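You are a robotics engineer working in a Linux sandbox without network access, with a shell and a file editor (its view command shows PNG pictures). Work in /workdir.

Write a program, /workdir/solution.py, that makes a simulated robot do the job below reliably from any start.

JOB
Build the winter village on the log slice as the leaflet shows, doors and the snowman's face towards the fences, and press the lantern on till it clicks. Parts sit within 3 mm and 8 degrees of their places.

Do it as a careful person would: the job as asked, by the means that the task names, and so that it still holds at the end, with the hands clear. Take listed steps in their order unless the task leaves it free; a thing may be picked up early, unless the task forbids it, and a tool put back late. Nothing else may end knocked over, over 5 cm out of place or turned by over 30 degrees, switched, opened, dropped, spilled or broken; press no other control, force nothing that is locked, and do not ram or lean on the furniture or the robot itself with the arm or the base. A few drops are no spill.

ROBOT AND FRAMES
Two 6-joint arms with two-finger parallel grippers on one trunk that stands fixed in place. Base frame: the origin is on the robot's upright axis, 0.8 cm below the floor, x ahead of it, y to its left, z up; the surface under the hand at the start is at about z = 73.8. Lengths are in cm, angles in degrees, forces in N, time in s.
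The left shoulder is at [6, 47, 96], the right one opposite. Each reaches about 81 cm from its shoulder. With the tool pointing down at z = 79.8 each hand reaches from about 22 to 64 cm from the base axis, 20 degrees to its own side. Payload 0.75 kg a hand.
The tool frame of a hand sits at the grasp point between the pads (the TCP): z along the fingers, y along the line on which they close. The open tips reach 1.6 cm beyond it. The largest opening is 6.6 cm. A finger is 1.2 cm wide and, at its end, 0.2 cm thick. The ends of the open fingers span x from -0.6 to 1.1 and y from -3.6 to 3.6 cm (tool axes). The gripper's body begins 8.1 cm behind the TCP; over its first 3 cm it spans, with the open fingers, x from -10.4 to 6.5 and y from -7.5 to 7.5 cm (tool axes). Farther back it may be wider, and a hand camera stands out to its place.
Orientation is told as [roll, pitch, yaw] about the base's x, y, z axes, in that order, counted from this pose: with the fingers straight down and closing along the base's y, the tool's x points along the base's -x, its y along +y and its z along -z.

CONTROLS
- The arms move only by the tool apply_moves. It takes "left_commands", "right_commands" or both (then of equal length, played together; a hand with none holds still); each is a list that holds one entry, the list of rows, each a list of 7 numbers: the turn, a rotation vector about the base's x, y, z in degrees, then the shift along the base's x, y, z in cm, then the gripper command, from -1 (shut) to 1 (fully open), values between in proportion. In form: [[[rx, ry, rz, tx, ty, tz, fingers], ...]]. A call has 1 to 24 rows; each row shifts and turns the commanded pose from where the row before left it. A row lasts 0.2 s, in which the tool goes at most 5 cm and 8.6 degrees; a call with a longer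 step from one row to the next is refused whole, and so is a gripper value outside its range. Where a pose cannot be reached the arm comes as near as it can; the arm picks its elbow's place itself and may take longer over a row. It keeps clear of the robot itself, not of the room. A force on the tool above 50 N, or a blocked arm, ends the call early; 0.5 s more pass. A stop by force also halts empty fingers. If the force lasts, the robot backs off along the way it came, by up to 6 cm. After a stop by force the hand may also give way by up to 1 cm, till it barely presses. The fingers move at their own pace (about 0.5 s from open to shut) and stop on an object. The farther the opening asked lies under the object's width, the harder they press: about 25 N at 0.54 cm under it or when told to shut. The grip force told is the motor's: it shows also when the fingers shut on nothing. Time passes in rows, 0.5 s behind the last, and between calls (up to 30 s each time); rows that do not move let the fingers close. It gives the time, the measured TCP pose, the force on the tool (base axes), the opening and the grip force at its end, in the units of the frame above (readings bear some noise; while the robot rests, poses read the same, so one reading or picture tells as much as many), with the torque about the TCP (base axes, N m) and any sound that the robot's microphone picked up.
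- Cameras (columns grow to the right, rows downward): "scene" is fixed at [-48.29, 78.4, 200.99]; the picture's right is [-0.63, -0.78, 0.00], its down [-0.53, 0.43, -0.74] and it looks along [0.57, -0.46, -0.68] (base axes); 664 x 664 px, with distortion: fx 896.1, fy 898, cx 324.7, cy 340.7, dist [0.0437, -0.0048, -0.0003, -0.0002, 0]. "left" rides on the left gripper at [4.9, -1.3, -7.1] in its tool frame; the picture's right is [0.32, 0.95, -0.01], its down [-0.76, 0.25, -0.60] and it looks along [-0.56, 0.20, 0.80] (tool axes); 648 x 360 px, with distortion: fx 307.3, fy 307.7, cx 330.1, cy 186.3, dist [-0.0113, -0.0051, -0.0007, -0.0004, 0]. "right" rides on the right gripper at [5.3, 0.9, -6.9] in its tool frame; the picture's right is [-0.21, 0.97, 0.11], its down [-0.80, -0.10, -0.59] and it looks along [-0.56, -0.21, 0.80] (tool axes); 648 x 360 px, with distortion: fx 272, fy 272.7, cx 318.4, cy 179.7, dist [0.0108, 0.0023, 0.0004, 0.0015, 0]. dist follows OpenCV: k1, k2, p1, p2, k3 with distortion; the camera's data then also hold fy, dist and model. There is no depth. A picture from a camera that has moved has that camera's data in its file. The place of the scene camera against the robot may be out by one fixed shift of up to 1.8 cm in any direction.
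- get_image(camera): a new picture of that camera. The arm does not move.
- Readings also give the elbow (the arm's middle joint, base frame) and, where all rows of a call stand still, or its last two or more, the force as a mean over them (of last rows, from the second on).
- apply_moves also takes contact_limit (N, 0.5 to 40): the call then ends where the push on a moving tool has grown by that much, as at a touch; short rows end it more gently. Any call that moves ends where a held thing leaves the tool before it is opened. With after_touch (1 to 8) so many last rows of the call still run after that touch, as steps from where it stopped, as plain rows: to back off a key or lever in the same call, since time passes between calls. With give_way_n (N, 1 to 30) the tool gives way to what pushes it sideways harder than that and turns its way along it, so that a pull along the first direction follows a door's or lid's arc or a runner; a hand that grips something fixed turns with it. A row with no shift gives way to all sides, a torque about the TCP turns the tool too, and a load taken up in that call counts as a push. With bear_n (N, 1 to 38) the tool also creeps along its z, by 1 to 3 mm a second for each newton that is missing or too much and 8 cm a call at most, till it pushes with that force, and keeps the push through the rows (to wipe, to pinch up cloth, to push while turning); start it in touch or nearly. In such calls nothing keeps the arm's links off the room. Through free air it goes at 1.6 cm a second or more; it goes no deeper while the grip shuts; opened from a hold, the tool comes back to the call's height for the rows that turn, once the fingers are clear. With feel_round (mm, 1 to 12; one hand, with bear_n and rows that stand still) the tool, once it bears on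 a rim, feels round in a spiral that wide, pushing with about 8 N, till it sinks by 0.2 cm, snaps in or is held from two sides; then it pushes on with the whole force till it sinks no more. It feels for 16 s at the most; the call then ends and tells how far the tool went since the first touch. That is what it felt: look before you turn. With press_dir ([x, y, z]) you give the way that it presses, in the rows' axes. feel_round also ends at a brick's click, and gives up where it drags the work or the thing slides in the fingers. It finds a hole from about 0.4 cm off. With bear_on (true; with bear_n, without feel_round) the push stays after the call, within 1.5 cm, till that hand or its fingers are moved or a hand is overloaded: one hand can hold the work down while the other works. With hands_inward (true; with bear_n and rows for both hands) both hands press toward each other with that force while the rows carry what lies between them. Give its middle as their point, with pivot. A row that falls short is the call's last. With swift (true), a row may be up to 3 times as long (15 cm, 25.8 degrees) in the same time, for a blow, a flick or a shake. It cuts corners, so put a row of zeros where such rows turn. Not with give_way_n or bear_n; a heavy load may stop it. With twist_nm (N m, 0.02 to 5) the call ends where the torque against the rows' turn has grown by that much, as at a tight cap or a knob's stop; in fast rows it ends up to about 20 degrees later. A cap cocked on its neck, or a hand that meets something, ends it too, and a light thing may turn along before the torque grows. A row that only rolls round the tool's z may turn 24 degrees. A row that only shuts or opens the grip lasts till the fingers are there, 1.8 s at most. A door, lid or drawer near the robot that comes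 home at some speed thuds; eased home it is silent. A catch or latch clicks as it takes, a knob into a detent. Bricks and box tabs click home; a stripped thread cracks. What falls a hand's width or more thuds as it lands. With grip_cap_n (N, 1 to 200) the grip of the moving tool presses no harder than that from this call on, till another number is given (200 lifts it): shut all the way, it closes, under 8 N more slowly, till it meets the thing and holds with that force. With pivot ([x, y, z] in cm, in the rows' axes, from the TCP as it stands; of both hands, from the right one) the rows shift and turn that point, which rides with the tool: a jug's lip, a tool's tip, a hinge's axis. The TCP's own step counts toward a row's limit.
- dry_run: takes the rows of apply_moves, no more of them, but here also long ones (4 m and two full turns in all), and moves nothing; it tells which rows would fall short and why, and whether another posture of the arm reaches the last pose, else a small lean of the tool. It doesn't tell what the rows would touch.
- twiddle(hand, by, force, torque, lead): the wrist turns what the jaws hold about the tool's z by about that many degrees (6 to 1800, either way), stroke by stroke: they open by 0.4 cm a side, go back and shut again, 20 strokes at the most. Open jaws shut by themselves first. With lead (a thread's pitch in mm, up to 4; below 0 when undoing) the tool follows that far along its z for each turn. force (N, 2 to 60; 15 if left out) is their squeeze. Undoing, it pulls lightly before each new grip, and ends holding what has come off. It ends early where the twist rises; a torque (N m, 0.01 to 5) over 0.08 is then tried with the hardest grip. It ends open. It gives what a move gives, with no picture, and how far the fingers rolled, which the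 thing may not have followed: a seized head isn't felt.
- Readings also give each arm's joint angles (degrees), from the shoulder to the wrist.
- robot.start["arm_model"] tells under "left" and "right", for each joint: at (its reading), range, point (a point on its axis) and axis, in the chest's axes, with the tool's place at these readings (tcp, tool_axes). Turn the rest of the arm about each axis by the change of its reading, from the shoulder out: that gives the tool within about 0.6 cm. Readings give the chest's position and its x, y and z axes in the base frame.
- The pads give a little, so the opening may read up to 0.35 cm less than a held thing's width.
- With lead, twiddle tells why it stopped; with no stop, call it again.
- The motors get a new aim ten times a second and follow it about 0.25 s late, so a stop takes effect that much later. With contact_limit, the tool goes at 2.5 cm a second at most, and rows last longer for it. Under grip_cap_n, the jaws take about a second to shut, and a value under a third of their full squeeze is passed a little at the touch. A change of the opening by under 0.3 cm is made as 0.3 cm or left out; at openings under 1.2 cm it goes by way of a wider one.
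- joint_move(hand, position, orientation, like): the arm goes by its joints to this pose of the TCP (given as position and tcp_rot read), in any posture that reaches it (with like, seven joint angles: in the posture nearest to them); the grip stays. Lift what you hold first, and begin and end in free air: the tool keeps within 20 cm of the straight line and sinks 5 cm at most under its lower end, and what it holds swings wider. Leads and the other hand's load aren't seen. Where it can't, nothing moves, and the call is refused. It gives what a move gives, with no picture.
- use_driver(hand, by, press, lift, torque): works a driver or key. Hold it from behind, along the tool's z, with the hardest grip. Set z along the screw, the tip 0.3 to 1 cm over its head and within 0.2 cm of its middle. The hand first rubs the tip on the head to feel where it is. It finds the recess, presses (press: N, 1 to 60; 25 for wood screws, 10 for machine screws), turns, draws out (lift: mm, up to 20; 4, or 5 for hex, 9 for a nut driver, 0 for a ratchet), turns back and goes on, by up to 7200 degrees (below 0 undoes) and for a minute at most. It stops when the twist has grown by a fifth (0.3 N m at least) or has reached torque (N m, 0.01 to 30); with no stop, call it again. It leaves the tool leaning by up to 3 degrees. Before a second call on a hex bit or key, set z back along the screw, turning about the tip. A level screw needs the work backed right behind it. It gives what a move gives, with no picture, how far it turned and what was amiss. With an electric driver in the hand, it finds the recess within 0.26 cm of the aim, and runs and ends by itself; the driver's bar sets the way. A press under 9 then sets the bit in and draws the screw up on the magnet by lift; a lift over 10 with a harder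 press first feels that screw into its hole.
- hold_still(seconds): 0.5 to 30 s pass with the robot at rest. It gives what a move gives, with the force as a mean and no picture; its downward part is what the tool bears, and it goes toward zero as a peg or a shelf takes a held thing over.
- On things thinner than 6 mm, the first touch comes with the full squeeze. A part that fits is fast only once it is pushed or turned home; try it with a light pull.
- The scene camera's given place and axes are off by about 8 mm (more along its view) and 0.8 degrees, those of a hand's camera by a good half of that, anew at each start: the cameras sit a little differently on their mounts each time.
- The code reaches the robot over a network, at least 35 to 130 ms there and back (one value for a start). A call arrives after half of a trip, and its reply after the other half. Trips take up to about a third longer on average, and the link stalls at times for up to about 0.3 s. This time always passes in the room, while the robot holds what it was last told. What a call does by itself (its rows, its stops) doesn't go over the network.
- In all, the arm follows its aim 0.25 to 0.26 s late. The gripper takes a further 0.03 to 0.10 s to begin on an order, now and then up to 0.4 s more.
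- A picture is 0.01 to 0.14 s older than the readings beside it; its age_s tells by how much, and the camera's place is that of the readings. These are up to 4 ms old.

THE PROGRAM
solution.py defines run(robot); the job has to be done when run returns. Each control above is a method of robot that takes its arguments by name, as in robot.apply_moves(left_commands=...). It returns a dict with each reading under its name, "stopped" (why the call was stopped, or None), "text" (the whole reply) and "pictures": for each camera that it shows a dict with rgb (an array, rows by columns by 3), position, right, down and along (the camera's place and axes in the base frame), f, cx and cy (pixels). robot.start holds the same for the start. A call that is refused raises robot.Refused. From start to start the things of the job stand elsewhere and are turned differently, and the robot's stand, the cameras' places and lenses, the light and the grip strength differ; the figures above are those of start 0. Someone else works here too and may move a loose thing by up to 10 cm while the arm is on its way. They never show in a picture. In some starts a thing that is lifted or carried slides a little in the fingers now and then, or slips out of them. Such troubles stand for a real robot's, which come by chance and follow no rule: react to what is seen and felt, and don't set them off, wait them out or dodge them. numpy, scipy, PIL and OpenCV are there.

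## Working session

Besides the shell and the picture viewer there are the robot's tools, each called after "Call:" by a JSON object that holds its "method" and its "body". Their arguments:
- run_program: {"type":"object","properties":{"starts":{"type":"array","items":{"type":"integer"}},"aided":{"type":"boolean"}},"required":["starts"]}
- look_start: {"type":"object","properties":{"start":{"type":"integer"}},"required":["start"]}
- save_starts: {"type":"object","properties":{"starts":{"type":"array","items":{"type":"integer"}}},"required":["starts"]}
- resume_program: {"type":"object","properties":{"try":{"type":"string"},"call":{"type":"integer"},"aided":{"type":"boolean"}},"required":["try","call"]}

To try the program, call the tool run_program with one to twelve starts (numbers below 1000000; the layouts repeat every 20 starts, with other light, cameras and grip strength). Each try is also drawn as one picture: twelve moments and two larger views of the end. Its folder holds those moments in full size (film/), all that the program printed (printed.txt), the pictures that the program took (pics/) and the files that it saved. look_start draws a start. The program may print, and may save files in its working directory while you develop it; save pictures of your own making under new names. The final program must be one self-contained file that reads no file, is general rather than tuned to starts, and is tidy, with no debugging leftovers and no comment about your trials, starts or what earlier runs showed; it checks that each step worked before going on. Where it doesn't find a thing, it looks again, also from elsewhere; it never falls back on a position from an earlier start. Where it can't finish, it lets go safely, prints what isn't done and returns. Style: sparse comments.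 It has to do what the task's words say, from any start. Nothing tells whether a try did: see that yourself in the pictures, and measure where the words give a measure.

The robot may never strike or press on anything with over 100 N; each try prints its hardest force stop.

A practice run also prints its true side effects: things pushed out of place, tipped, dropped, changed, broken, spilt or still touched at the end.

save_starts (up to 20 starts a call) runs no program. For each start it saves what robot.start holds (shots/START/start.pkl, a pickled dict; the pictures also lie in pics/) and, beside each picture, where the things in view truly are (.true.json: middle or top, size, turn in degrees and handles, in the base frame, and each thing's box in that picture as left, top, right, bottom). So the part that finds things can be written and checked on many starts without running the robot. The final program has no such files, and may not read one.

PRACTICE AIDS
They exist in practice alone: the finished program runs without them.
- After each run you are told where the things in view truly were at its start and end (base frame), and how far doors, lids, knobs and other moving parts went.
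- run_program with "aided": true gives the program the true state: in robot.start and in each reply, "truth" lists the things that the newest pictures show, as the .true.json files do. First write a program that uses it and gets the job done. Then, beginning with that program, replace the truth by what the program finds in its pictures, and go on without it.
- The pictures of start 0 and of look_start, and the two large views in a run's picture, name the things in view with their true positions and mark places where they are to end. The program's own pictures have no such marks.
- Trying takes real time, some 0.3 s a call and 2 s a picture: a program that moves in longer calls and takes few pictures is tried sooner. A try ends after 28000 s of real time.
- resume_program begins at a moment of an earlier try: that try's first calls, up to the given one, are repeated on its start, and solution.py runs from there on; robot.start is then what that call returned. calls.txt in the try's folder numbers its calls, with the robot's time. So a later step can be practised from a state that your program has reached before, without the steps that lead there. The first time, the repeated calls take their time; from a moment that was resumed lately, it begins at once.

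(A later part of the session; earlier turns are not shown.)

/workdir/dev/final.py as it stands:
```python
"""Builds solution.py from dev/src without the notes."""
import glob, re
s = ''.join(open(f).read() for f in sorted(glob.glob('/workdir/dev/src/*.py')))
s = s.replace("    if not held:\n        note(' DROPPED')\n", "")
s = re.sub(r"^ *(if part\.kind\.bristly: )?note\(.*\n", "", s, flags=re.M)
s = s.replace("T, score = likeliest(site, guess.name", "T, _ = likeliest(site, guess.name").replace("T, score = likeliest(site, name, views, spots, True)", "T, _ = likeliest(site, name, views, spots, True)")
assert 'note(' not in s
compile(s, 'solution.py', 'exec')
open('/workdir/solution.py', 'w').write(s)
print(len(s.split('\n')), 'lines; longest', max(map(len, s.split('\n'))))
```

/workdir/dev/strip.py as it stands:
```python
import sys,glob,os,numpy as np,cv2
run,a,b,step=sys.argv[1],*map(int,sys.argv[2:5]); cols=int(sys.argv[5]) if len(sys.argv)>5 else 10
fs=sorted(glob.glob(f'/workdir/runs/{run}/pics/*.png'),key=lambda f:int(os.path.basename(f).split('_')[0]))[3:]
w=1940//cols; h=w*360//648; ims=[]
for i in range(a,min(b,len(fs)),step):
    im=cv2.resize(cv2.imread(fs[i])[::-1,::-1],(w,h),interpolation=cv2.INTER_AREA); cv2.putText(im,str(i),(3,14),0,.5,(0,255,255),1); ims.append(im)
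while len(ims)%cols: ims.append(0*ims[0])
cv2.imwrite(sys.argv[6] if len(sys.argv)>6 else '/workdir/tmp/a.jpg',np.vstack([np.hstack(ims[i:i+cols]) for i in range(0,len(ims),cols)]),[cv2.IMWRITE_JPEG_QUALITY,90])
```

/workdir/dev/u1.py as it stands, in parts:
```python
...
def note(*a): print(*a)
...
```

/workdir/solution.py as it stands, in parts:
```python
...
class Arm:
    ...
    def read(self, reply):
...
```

View /workdir/tmp/a.jpg

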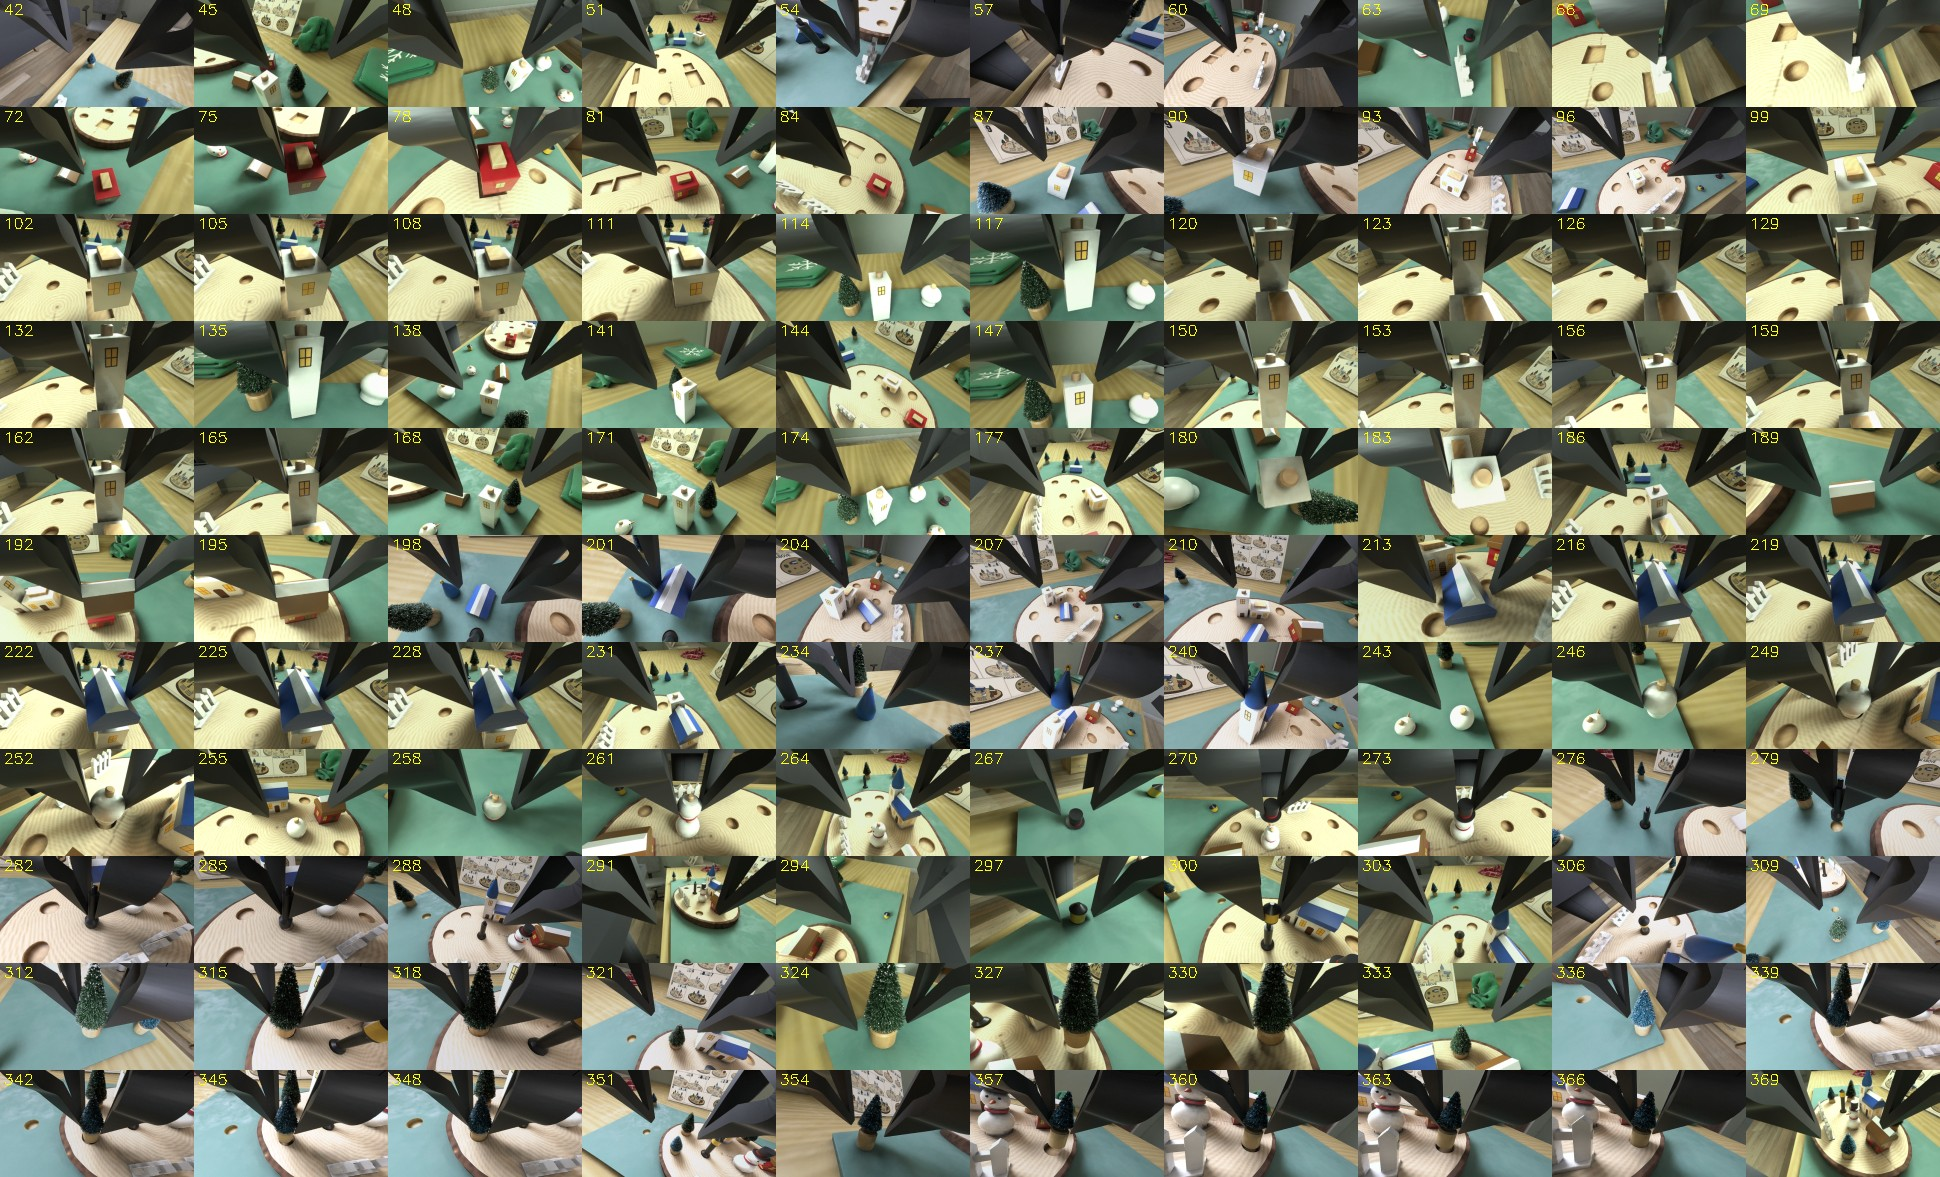

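View /workdir/tmp/b.jpg

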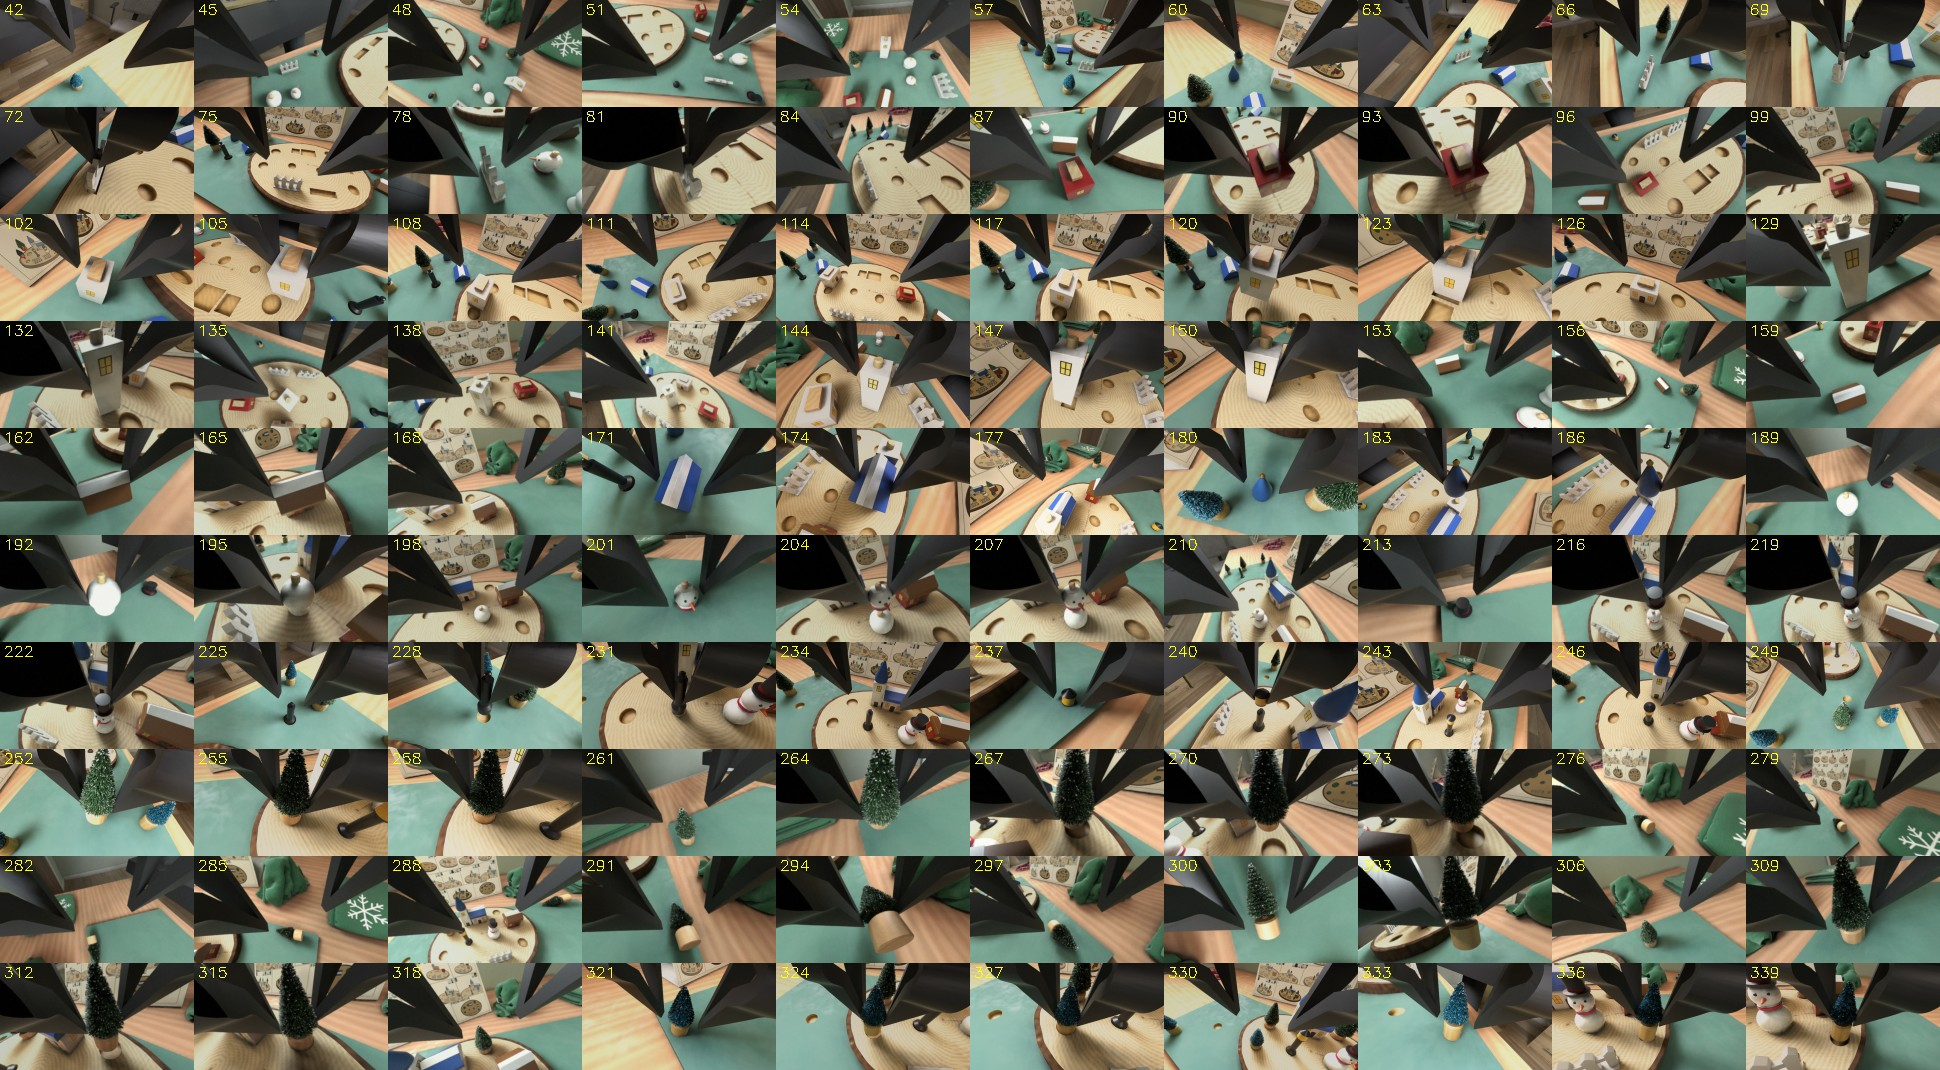

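View /workdir/tmp/c.jpg

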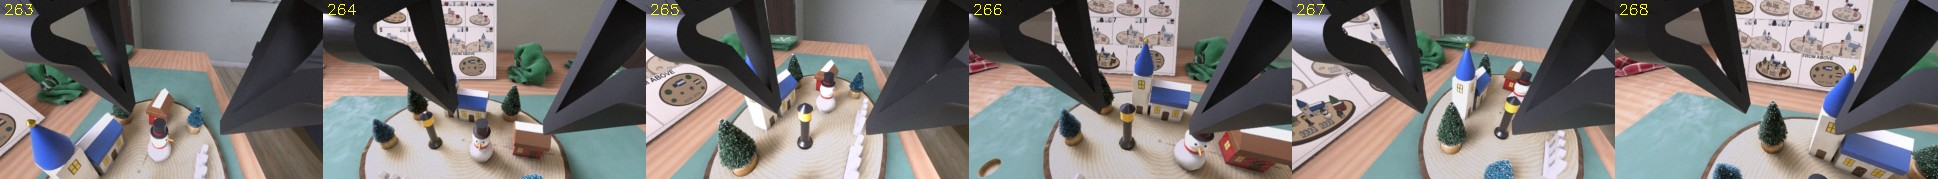

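```bash
cd /workdir && python3 dev/strip.py 021_start152 266 278 1 6 tmp/c.jpg; cat dev/src/30_vision.py dev/src/35_find.py
```

```text
# ---------------------------------------------------------------- pictures

RECESS, MAT, TABLE = -0.8, -2.4, -3.6  # heights from the slice's face
MAT_HALF = np.array([37.9, 15.9])


def camera_pose(picture):
    T = shift(picture['position'])
    T[:3, :3] = Rotation.from_matrix(np.transpose([picture['right'], picture['down'], picture['along']])).as_matrix()
    return T


def sample(image, pixels, mode=cv2.INTER_LINEAR):
    flat = np.float32(pixels).reshape(-1, 2)
    padded = np.zeros((len(flat) // 512 + 1, 512, 2), np.float32)
    padded.reshape(-1, 2)[:len(flat)] = flat
    values = cv2.remap(image, padded, None, mode).reshape((-1,) + image.shape[2:])
    return values[:len(flat)].reshape(pixels.shape[:-1] + image.shape[2:])


class View:
    """An undistorted picture with its camera's pose. What lies below floor is out of sight."""
    floor = -np.inf

    def __init__(self, picture, pose=None):
        self.set_lens(np.array([picture['f'], picture.get('fy', picture['f'])]), np.array([picture['cx'], picture['cy']]))
        rgb = np.ascontiguousarray(picture['rgb'], np.uint8)
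        maps = cv2.initUndistortRectifyMap(self.K, np.float64(picture.get('dist', np.zeros(5))), None, self.K,
                                           rgb.shape[1::-1], cv2.CV_32FC1)
        self.set_colours(cv2.remap(rgb, *maps, cv2.INTER_CUBIC, borderMode=cv2.BORDER_REPLICATE))
        inside = cv2.remap(np.ones(rgb.shape[:2], np.uint8), *maps, cv2.INTER_NEAREST)
        self.frame = cv2.erode(inside, np.ones((5, 5)), borderValue=0)
        self.clear = self.frame.copy()
        self.pose = camera_pose(picture) if pose is None else pose

    def set_lens(self, focal, middle):
        self.focal, self.middle = focal, middle
        self.K = np.array([[focal[0], 0, middle[0]], [0, focal[1], middle[1]], [0, 0, 1]])

    def set_colours(self, rgb):
        self.rgb, self.smooth = rgb, cv2.GaussianBlur(np.float32(rgb), (0, 0), 0.7)

    def coarsened(self, size):
        """The same view with larger pixels and without fine grain."""
        def shrunk(image, mode=cv2.INTER_NEAREST):
            return cv2.resize(image, None, None, 1 / size, 1 / size, mode)

        view = copy.copy(self)
        view.set_lens(self.focal / size, (self.middle + 0.5) / size - 0.5)
        view.set_colours(shrunk(cv2.medianBlur(self.rgb, 2 * round(2 * size) + 1), cv2.INTER_AREA))
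        view.frame, view.clear, view.codes = map(shrunk, (self.frame, self.clear, self.codes))
        return view

    def pixels(self, points):
        P = (self.K @ inverse(self.pose)[:3]).astype(points.dtype)
        u, v, depth = P[:, :3] @ points.reshape(-1, 3).T + P[:, 3:]
        depth = np.where(depth > 0.05, depth, 1e-3)
        return np.stack([u / depth, v / depth], -1).reshape(points.shape[:-1] + (2,))

    def cover(self, hulls, margin=2):
        """Mask of the pixels that convex sets of points cover."""
        mask = np.zeros_like(self.frame)
        for corners in hulls:
            outline = cv2.convexHull(np.int32(np.rint(np.clip(self.pixels(corners), -9000, 9000))))
            cv2.fillConvexPoly(mask, outline, 1)
        return cv2.dilate(mask, np.ones((2 * margin + 1, 2 * margin + 1)))

    def without(self, hulls):
        """The same view with the pixels of some things left out."""
        view = copy.copy(self)
        ahead = [hull for hull in hulls if np.all((hull - self.pose[:3, 3]) @ self.pose[:3, 2] > 0.3)]
        view.clear = self.clear & ~self.cover(ahead, 3)
        return view

    def ground_cover(self, points):
        """Like cover, for a dense set of points of which some may be behind the camera."""
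        ahead = points[(points - self.pose[:3, 3]) @ self.pose[:3, 2] > 2]
        return self.cover([ahead] if len(ahead) else [], 0)

    def encode(self, S, mat):
        """Gives each pixel a code for its colour and for what lies behind: table, mat or slice."""
        sheet = grid(np.linspace(-1, 1, 20), np.linspace(-1, 1, 10), [0])
        log = carried(S, np.r_[SLICE_POINTS, SLICE_POINTS + MAT * UP] * [1.05, 1.06, 1])
        zone = np.maximum(self.ground_cover(carried(mat, sheet * [*MAT_HALF - 0.8, 1])), 2 * self.ground_cover(log))
        self.codes = (self.rgb >> 3) @ np.int32([1024, 32, 1]) + np.int32(zone) * 32 ** 3
        self.work = self.clear & self.ground_cover(carried(mat, sheet * [*MAT_HALF + 14, 1]))


FINGER_TIP = np.array([[-.07, 0, 1.6], [.92, 0, 1.6], [-.07, .18, 1.6], [.92, .18, 1.6],
                       [-2.04, .54, -4], [2.05, .54, -4], [-2.04, 2.65, -4], [2.05, 2.65, -4]])
FINGER_ROOT = np.array([[x, y, z] for x, z in [(-2.04, -4), (2, -3.75), (2.7, -4.5), (2.9, -5.1), (2.7, -5.7), (1.4, -8.1), (-3.5, -8.1)]
                        for y in (.155 - .097 * z, 2.7)])


def fingers(width):
    return [(corners + [0, width / 2, 0]) * [1, side, 1] for corners in (FINGER_TIP, FINGER_ROOT) for side in (-1, 1)]


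def finger_edges(view, T):
    """The fingers' outline in a view whose pose is in the tool's frame."""
    found = []
    for side in (-1, 1):
        for a, b, shares, outward in ((0, 4, np.linspace(.04, .95, 25), [-1, -1, 0]),
                                      (0, 1, np.linspace(.15, .85, 8), [0, -1, 1]),
                                      (3, 7, np.linspace(.04, .6, 25), [1, 1, 0])):
            if outward[1] > 0 or view.width / 2 - side * view.pose[1, 3] > 0.6:
                along = FINGER_TIP[b] - FINGER_TIP[a]
                found += [np.multiply([FINGER_TIP[a] + share * along + [0, view.width / 2, 0], along, outward], [1, side, 1])
                          for share in shares]
    points, tangents, outward = np.swapaxes(found, 0, 1) @ T[:3, :3].T
    return points + T[:3, 3], tangents, outward


RECESSES = [(-4, 6, 2.85, 2.85), (.4, 6, 5.05, 3.65), (10.5, .5, 4.25, 3.25), (-5, -8.2, 5.65, 1.45), (2.8, -8.2, 5.65, 1.45)]
BORES = [(-10.5, 4, 3.13), (7.8, 7.2, 3.13), (-12.2, -3, 2.53), (10.2, -6.2, 2.53), (-4.5, -1.5, 2.22), (3.5, -1.8, 2.73)]


def slice_edges():
    """Points on the edges of the slice's pale face, with the directions in which it lies."""
    points, normals = [], []
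    for x, y, long, wide in RECESSES:
        for side in (-1, 1):
            for a in np.linspace(-.42, .42, int(3 * long)):
                points.append([x + a * long, y + side * wide / 2, 0])
                normals.append([0, side, 0])
            for a in np.linspace(-.36, .36, int(3 * wide)):
                points.append([x + side * long / 2, y + a * wide, 0])
                normals.append([side, 0, 0])
    for (x, y, across), a in itertools.product(BORES, np.arange(0, 360, 20) * DEG):
        normals.append([np.cos(a), np.sin(a), 0])
        points.append([x, y, 0] + np.multiply(normals[-1], across / 2))
    for a in np.arange(0, 360, 2) * DEG:
        normals.append(-unit(np.array([np.cos(a) / 16.3, np.sin(a) / 11.85, 0])))
        points.append([16.29 * np.cos(a), 11.85 * np.sin(a), 0] - normals[-1] * (.048 * np.sin(5 * a + .15) + .033 * np.sin(11 * a - 1.17)))
    return np.array(points), np.array(normals, float)


SLICE_POINTS, SLICE_NORMALS = slice_edges()
PALENESS = np.float32([0.1, 0.3, 0.6])
SLICE_SEEN = 0.45


def slopes(grey, blur):
    """Gradient field with the strong edges all equally long."""
    grey = cv2.GaussianBlur(grey, (0, 0), blur)
    field = np.dstack([cv2.Sobel(grey, -1, 1, 0), cv2.Sobel(grey, -1, 0, 1)]) / 8
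    return field / (length(field)[..., None] + 9 / blur)


def search_slice(view, height):
    """Rough pose of the slice, wherever it lies in the picture."""
    cell, corner = 0.4, np.array([10.0, -55.0])
    spots = grid(np.arange(275), np.arange(190))[:, ::-1] * cell + corner
    pixels = view.pixels(np.c_[spots, np.full(len(spots), height)]).reshape(275, 190, 2)
    field = slopes(sample(view.smooth, pixels) @ PALENESS, 1) * sample(view.clear, pixels)[..., None]
    best = (-np.inf, None)
    for yaw in np.arange(0, 360, 3) * DEG:
        template = np.zeros((91, 91, 2), np.float32)
        at = np.rint(carried(turn(2, yaw), SLICE_POINTS) / cell).astype(int) + 45
        np.add.at(template, (at[:, 1], at[:, 0]), carried(turn(2, yaw), SLICE_NORMALS)[:, :2])
        _, score, _, place = cv2.minMaxLoc(cv2.matchTemplate(field, template, cv2.TM_CCORR))
        if score > best[0]:
            best = (score, shift([*(corner + np.add(place, 45) * cell), height]) @ turn(2, yaw))
    return best[1]


def swing_to_slice(view, T, span):
    """The slice's pose T, swung about the camera by up to span degrees to match the picture."""
    field = slopes(view.smooth @ PALENESS, 2.5) * view.clear[..., None]
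    points, normals = carried(T, SLICE_POINTS[::2]), SLICE_NORMALS[::2] @ T[:3, :3].T
    across = across_edges(view, points, np.cross(normals, UP), normals)[1]
    steps = np.arange(-span, span + 0.1, 0.8)
    swings = view.pose @ motion(grid(steps, steps, steps[::2], [0], [0], [0]) * DEG) @ inverse(view.pose)
    scores = np.sum(sample(field, view.pixels(carried(swings, points))) * across, (1, 2))
    return swings[np.argmax(scores)] @ T


def across_edges(view, points, tangents, outward):
    """Pixels of edge points and the directions across their edges."""
    pixels = view.pixels(points)
    across = unit((view.pixels(points + 0.01 * tangents) - pixels)[:, ::-1] * [1, -1])
    side = np.sum((view.pixels(points + 0.01 * outward) - pixels) * across, 1)
    return pixels, across * np.where(side < 0, -1, 1)[:, None]


def nearest_edges(view, pixels, across, reach, contrast=None):
    """How far along `across` the picture has an edge, and how strong it is."""
    steps = np.arange(-reach - 1, reach + 1.1, 0.5)
    line = pixels[:, None] + steps[:, None] * across[:, None]
    colours = sample(view.smooth, line)
    rise = colours[:, 2:] - colours[:, :-2]
    rise = length(rise) / 1.7 if contrast is None else np.maximum(rise @ contrast, 0)
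    a, b, c = rise[:, :-2], rise[:, 1:-1], rise[:, 2:]
    peak = b * (b >= a) * (b >= c) * sample(view.clear, line[:, 2:-2], cv2.INTER_NEAREST)
    best = np.arange(len(pixels)), np.argmax(peak * np.exp(-(steps[2:-2] / reach) ** 2), 1)
    finer = 0.25 * (a[best] - c[best]) / np.minimum(a[best] - 2 * b[best] + c[best], -1e-6)
    return steps[2:-2][best[1]] + np.clip(finer, -0.5, 0.5), peak[best]


def fit(views, edges_of, T, prior, reaches, anchor=None, contrast=None):
    """Moves the pose T till its edges lie on those in the views.

    Gives the pose, the information that the views hold on it, and the share of edges met.
    """
    anchor = T if anchor is None else anchor
    for reach in reaches:
        rates, gaps, strengths = [], [], []
        for view in views:
            points, tangents, outward = edges_of(view, T)
            pixels, across = across_edges(view, points, tangents, outward)
            seen = sample(view.clear, pixels, cv2.INTER_NEAREST) > 0
            points, pixels, across = points[seen], pixels[seen], across[seen]
            gap, strength = nearest_edges(view, pixels, across, reach, contrast)
            depth = (points - view.pose[:3, 3]) @ view.pose[:3, 2]
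            pull = np.c_[across * view.focal, -np.sum(across * (pixels - view.middle), 1)]
            pull = pull @ view.pose[:3, :3].T / depth[:, None]
            rates.append(np.c_[np.cross(points - T[:3, 3], pull), pull])
            gaps.append(gap)
            strengths.append(strength)
        rate, gap, strength = map(np.concatenate, (rates, gaps, strengths))
        trust = np.clip((strength - 2) / 8, 0, 1)
        spread, step = max(0.45, reach / 4), np.zeros(6)
        for softness in (3, 1.5, 1, 1):
            weight = trust / (1 + ((gap - rate @ step) / (softness * spread)) ** 2) / (2 * spread) ** 2
            information = rate.T * weight @ rate
            step = np.linalg.solve(information + prior, rate.T * weight @ gap + prior @ change(T, anchor))
        T = nudged(T, step)
    met = (abs(gap - rate @ step) < 1) & (strength > 3)
    return T, information, met.sum() / (len(met) + 10)


def fit_slice(views, T, prior, reaches):
    def edges_of(view, T):
        normals = SLICE_NORMALS @ T[:3, :3].T
        return carried(T, SLICE_POINTS), np.cross(normals, T[:3, 2]), normals
    return fit(views, edges_of, T, prior, reaches, contrast=PALENESS)


def find_slice(view, T):
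    """Fits the slice near T or, failing that, wherever it is in the picture."""
    found = fit_slice([view], swing_to_slice(view, T, 4), firmness(5, 5, 3, 3), [10, 6, 4, 2, 2])
    if found[2] > 0.55:
        return found
    return fit_slice([view], swing_to_slice(view, search_slice(view, T[2, 3]), 2.4), firmness(5, 10, 3, 3), [14, 10, 6, 4, 2, 2])


def least_squares(residuals, x, spread, rounds=4):
    for _ in range(rounds):
        r = residuals(x)
        J = np.stack([(residuals(x + step) - r) * 1e3 for step in np.diag(spread) * 1e-3], 1)
        x = x - spread * np.linalg.solve(J.T @ J, J.T @ r)
    return x


# ---------------------------------------------------------------- finding parts

# brightness, redness and blueness against the mat's colour (logarithms), then their spreads
PAINTS = {
    'white': (.15, .22, .05, .32, .055, .06), 'wood': (0, .31, -.11, .45, .09, .12),
    'red': (-.55, 1.05, .08, .35, .38, .25), 'brown': (-.45, .47, -.08, .4, .12, .09),
    'blue': (-.55, -.13, .44, .36, .15, .14), 'teal': (-.9, -.15, .14, .45, .15, .07),
    'fir': (-1.15, .08, -.09, .48, .075, .06), 'black': (-1.0, .13, .06, .32, .09, .06),
    'yellow': (-.3, .35, -.5, .3, .11, .25), 'mat': (-.3, .005, -.012, .33, .03, .03),
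}


def paint_table(views):
    """For each colour code of one camera, the chance of each paint; common colours are background."""
    codes = np.concatenate([view.codes[view.work > 0][::5] for view in views])
    common = np.bincount(codes, minlength=3 * 32 ** 3).reshape(3, -1)
    common = common / (common.sum(1, keepdims=True) + 1)
    levels = grid(*[np.arange(4, 256, 8)] * 3) + 15
    tones = np.log(levels) @ [[1 / 3, 1, 0], [1 / 3, -1, -1], [1 / 3, 0, 1]]
    tones -= np.median(tones[codes[codes // 32 ** 3 == 1] - 32 ** 3], 0)
    common[0] *= tones[:, 0] > np.quantile(tones[codes[codes < 32 ** 3], 0], 0.6) - 0.5
    common[1] *= tones[:, 1] < 0.1
    mean, spread = np.hsplit(np.array(list(PAINTS.values())), 2)
    chance = (1 + np.sum(((tones[:, None] - mean) / spread) ** 2, 2) / 10) ** -6.5
    chance *= 32 / spread.prod(1) / levels.prod(1)[:, None]
    total = chance.sum(1) + 2 / levels.prod(1)
    table = chance / (total + common)[..., None]
    table[..., -1] = chance[:, -1] / total
    return np.float32(table).reshape(-1, len(PAINTS))


def find_mat(views, S):
    """The pose of the green mat's top; the slice lies about its middle and along it."""
    spots = grid(np.arange(-45, 45.1, 0.4), np.arange(-22, 22.1, 0.4), [MAT])
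    central = length(spots[:, :2]).reshape(226, 111) < 6
    beside = carried(S, grid(np.r_[-30:-19, 20:31], np.arange(-7, 8), [MAT]))
    greens = []
    for view in views:
        redness = np.log((view.smooth[..., 0] + 15) / (view.smooth[..., 1] + 15))
        greens.append(np.float32((redness < np.quantile(sample(redness, view.pixels(beside)), 0.2) + 0.18) - 0.15) * view.clear)
    best = (-np.inf, None)
    for T in S @ turn(2, np.arange(-25, 26) * DEG):
        votes = sum(sample(green, view.pixels(carried(T, spots))) for view, green in zip(views, greens))
        votes = np.where(central, cv2.blur(votes.reshape(central.shape), tuple(np.int32(5 * MAT_HALF[::-1]))), -np.inf)
        if votes.max() > best[0]:
            best = (votes.max(), T @ shift(spots[votes.argmax()]))
    return best[1]


@functools.cache
def probes(shape):
    """Points just inside and outside a shape, with what each paint counts for there."""
    names = np.array(list(PAINTS))
    own = np.clip([6 * np.mean(shape.paints == name) for name in names], 0, 1)
    inner, outer = shape.skin - 0.25 * shape.normals, shape.skin + 0.7 * shape.normals
    inside = np.flatnonzero((shape.distance(inner) < -0.15) & np.isin(shape.paints, names))[:40]
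    outside = np.flatnonzero((shape.distance(outer) > 0.5) & (outer[:, 2] > 0))[:40]
    dark = np.isin(names, ['black', 'fir', 'teal', 'brown'])
    own = np.maximum(own, 0.5 * dark * (own[dark].max() > 0.9))
    weights = np.maximum(shape.paints[inside, None] == names, 0.4 * own) - 0.25 * (own < 0.1)
    return np.r_[inner[inside], outer[outside]], np.r_[weights, np.tile(-0.8 * own, (40, 1))]


def paint_votes(views, points, weights):
    """The weighted paints that the views show at sets of points, as a mean for each set."""
    kinds, kind = np.unique(np.float32(weights), axis=0, return_inverse=True)
    points = np.float32(points)
    total, seen = np.zeros(points.shape[:-1], np.float32), np.float32(0.7)
    for view in views:
        pixels = view.pixels(points)
        clear = sample(view.clear, pixels, cv2.INTER_NEAREST)
        if kinds.tobytes() not in view.tables:
            view.tables[kinds.tobytes()] = view.tables[None] @ kinds.T
        total += clear * view.tables[kinds.tobytes()][sample(view.codes, pixels, cv2.INTER_NEAREST), kind.ravel()]
        seen = seen + clear
    return np.mean(total / seen, -1)


def likeness(views, shape, poses):
    """How well the colours in and around a shape fit at each of the poses, up to about 0.6."""
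    points, weights = probes(shape)
    return 2 * paint_votes(views, carried(poses, points), weights)


def best_views(views, point, count):
    seeing = [view for view in views if sample(view.clear, view.pixels(point[None]))[0]]
    return sorted(seeing, key=lambda view: length(view.pose[:3, 3] - point))[:count]


def edge_presence(view, pixels, across):
    rise, run = (length(sample(view.smooth, pixels + step) - sample(view.smooth, pixels - step))
                 for step in (across, across[:, ::-1] * [1, -1]))
    return np.clip((rise - 2 * run - 6) / 25, 0, 1) * sample(view.clear, pixels)


def outline_score(views, shape, T):
    """Share of the outline along which the pictures have an edge that runs the same way."""
    present, seen = 0, 10
    for view in views:
        pixels, across = across_edges(view, *shape.edges(view, T, creases=False))
        present += edge_presence(view, pixels, 1.5 * across).sum()
        seen += np.count_nonzero(sample(view.clear, pixels))
    return present / seen


def slide_to_edges(views, shape, T, span):
    """The pose within span cm of T, on the same level, whose outline meets the most edges."""
    steps = np.linspace(-span, span, 9)
    moves = nudged(T, grid([0], [0], steps[::2] / 4, steps, steps, [0])) @ inverse(T)
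    scores = np.zeros(len(moves))
    for view in views:
        points, tangents, outward = shape.edges(view, T, creases=False)
        every = len(points) // 40 + 1
        across = across_edges(view, points[::every], tangents[::every], outward[::every])[1]
        across *= max(1.5, span / 5 * view.focal[0] / length(view.pose[:3, 3] - T[:3, 3]))
        scores += edge_presence(view, view.pixels(carried(moves, points[::every])), across).sum(1)
    return moves[np.argmax(scores)] @ T


def peaks(points, scores, apart, count):
    order, found = np.argsort(-scores), []
    while len(order) and len(found) < count:
        found.append(order[0])
        order = order[length(points[order] - points[order[0]]) > apart]
    return found


def judge(views, shape, T):
    return max(likeness(views, shape, T), 0) ** 0.5 * outline_score(views, shape, T)


def candidates(views, shape, spots, attitudes, count=4):
    """The likeliest poses of a shape that rests on one of the spots, each with its score."""
    body = carried(attitudes[0], shape.corners)
    column = np.linspace(.15, .7, 5)[:, None] * body[:, 2].max() * UP
    ring = column + (length(body[:, :2]).max() + 1) * turn(2, np.arange(5) * 144 * DEG)[:, :3, 0]
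    outside = probes(shape)[1][-5:]
    rough = paint_votes(views, spots[:, None] + np.r_[column, ring], np.r_[-outside, outside])
    leads = []
    for spot in spots[peaks(spots, rough, 2, 4 * count)]:
        chosen = best_views(views, spot + column[2], 8)
        if chosen:
            for step in (0.9, 0.5, 0.25):
                around = spot + step * grid([-1, 0, 1], [-1, 0, 1], [0])
                scores = likeness(chosen, shape, shift(around)[:, None] @ attitudes)
                spot = around[scores.max(1).argmax()]
            leads.append((spot, scores.max(0), chosen))
    found = []
    for index in peaks(np.array([lead[0] for lead in leads]), np.array([lead[1].max() for lead in leads]), 1, count):
        spot, scores, chosen = leads[index]
        poses = [slide_to_edges(chosen, shape, shift(spot) @ attitudes[best], 0.8) for best in np.argsort(-scores)[:4]]
        T = max(poses, key=lambda T: outline_score(chosen, shape, T))
        T = fit(chosen, shape.edges, T, firmness(.3, 10, .3, .08), [4, 3, 2])[0]
        found.append((judge(chosen, shape, T), T))
    return found
```

View /workdir/tmp/c.jpg

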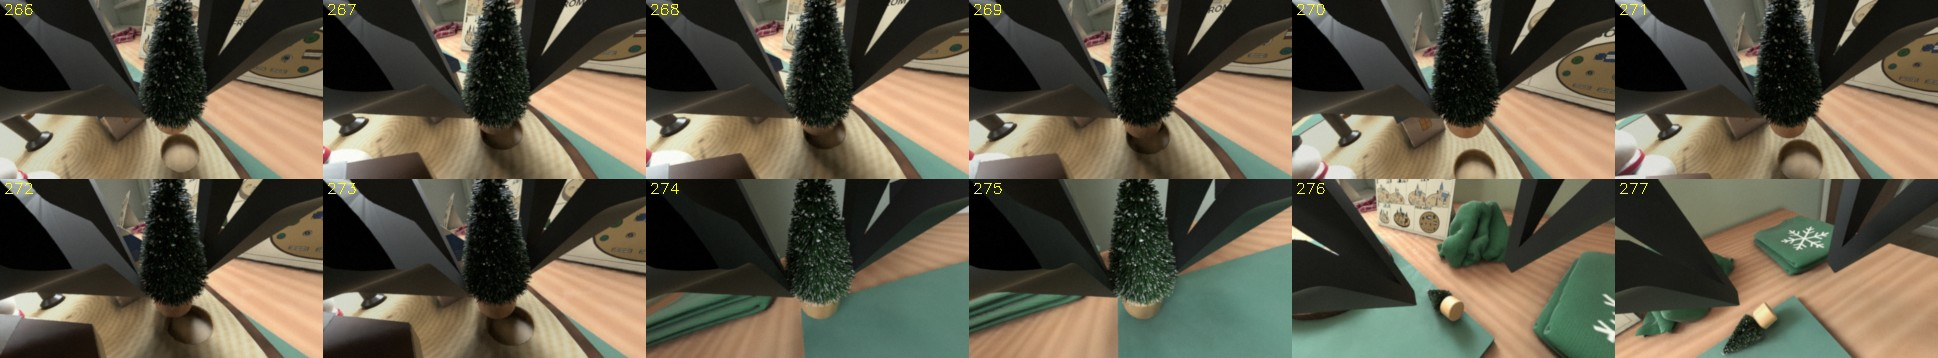

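```bash
cd /workdir && python3 - <<'E'
p='dev/final.py'; s=open(p).read()
s=s.replace("assert 'note(' not in s","s = re.sub(r\"^ *self\\.force = .*\\n\", '', s, flags=re.M)\nassert 'note(' not in s and '.force' not in s")
open(p,'w').write(s)
E
python3 dev/final.py; diff dev/final_v1.py solution.py; python3 dev/lint.py | tail -3; md5sum solution.py; cp solution.py dev/final_v2.py
```

```text
2037 lines; longest 140
741d740
<         self.force = np.array(reply.get(self.name + '_mean force', reply[self.name + '_wrist_force']))
unused globals {'run'}
unused methods []
unused attrs set()
64e303a8fa2b4b1e891ca39d029a0ad8  solution.py
```

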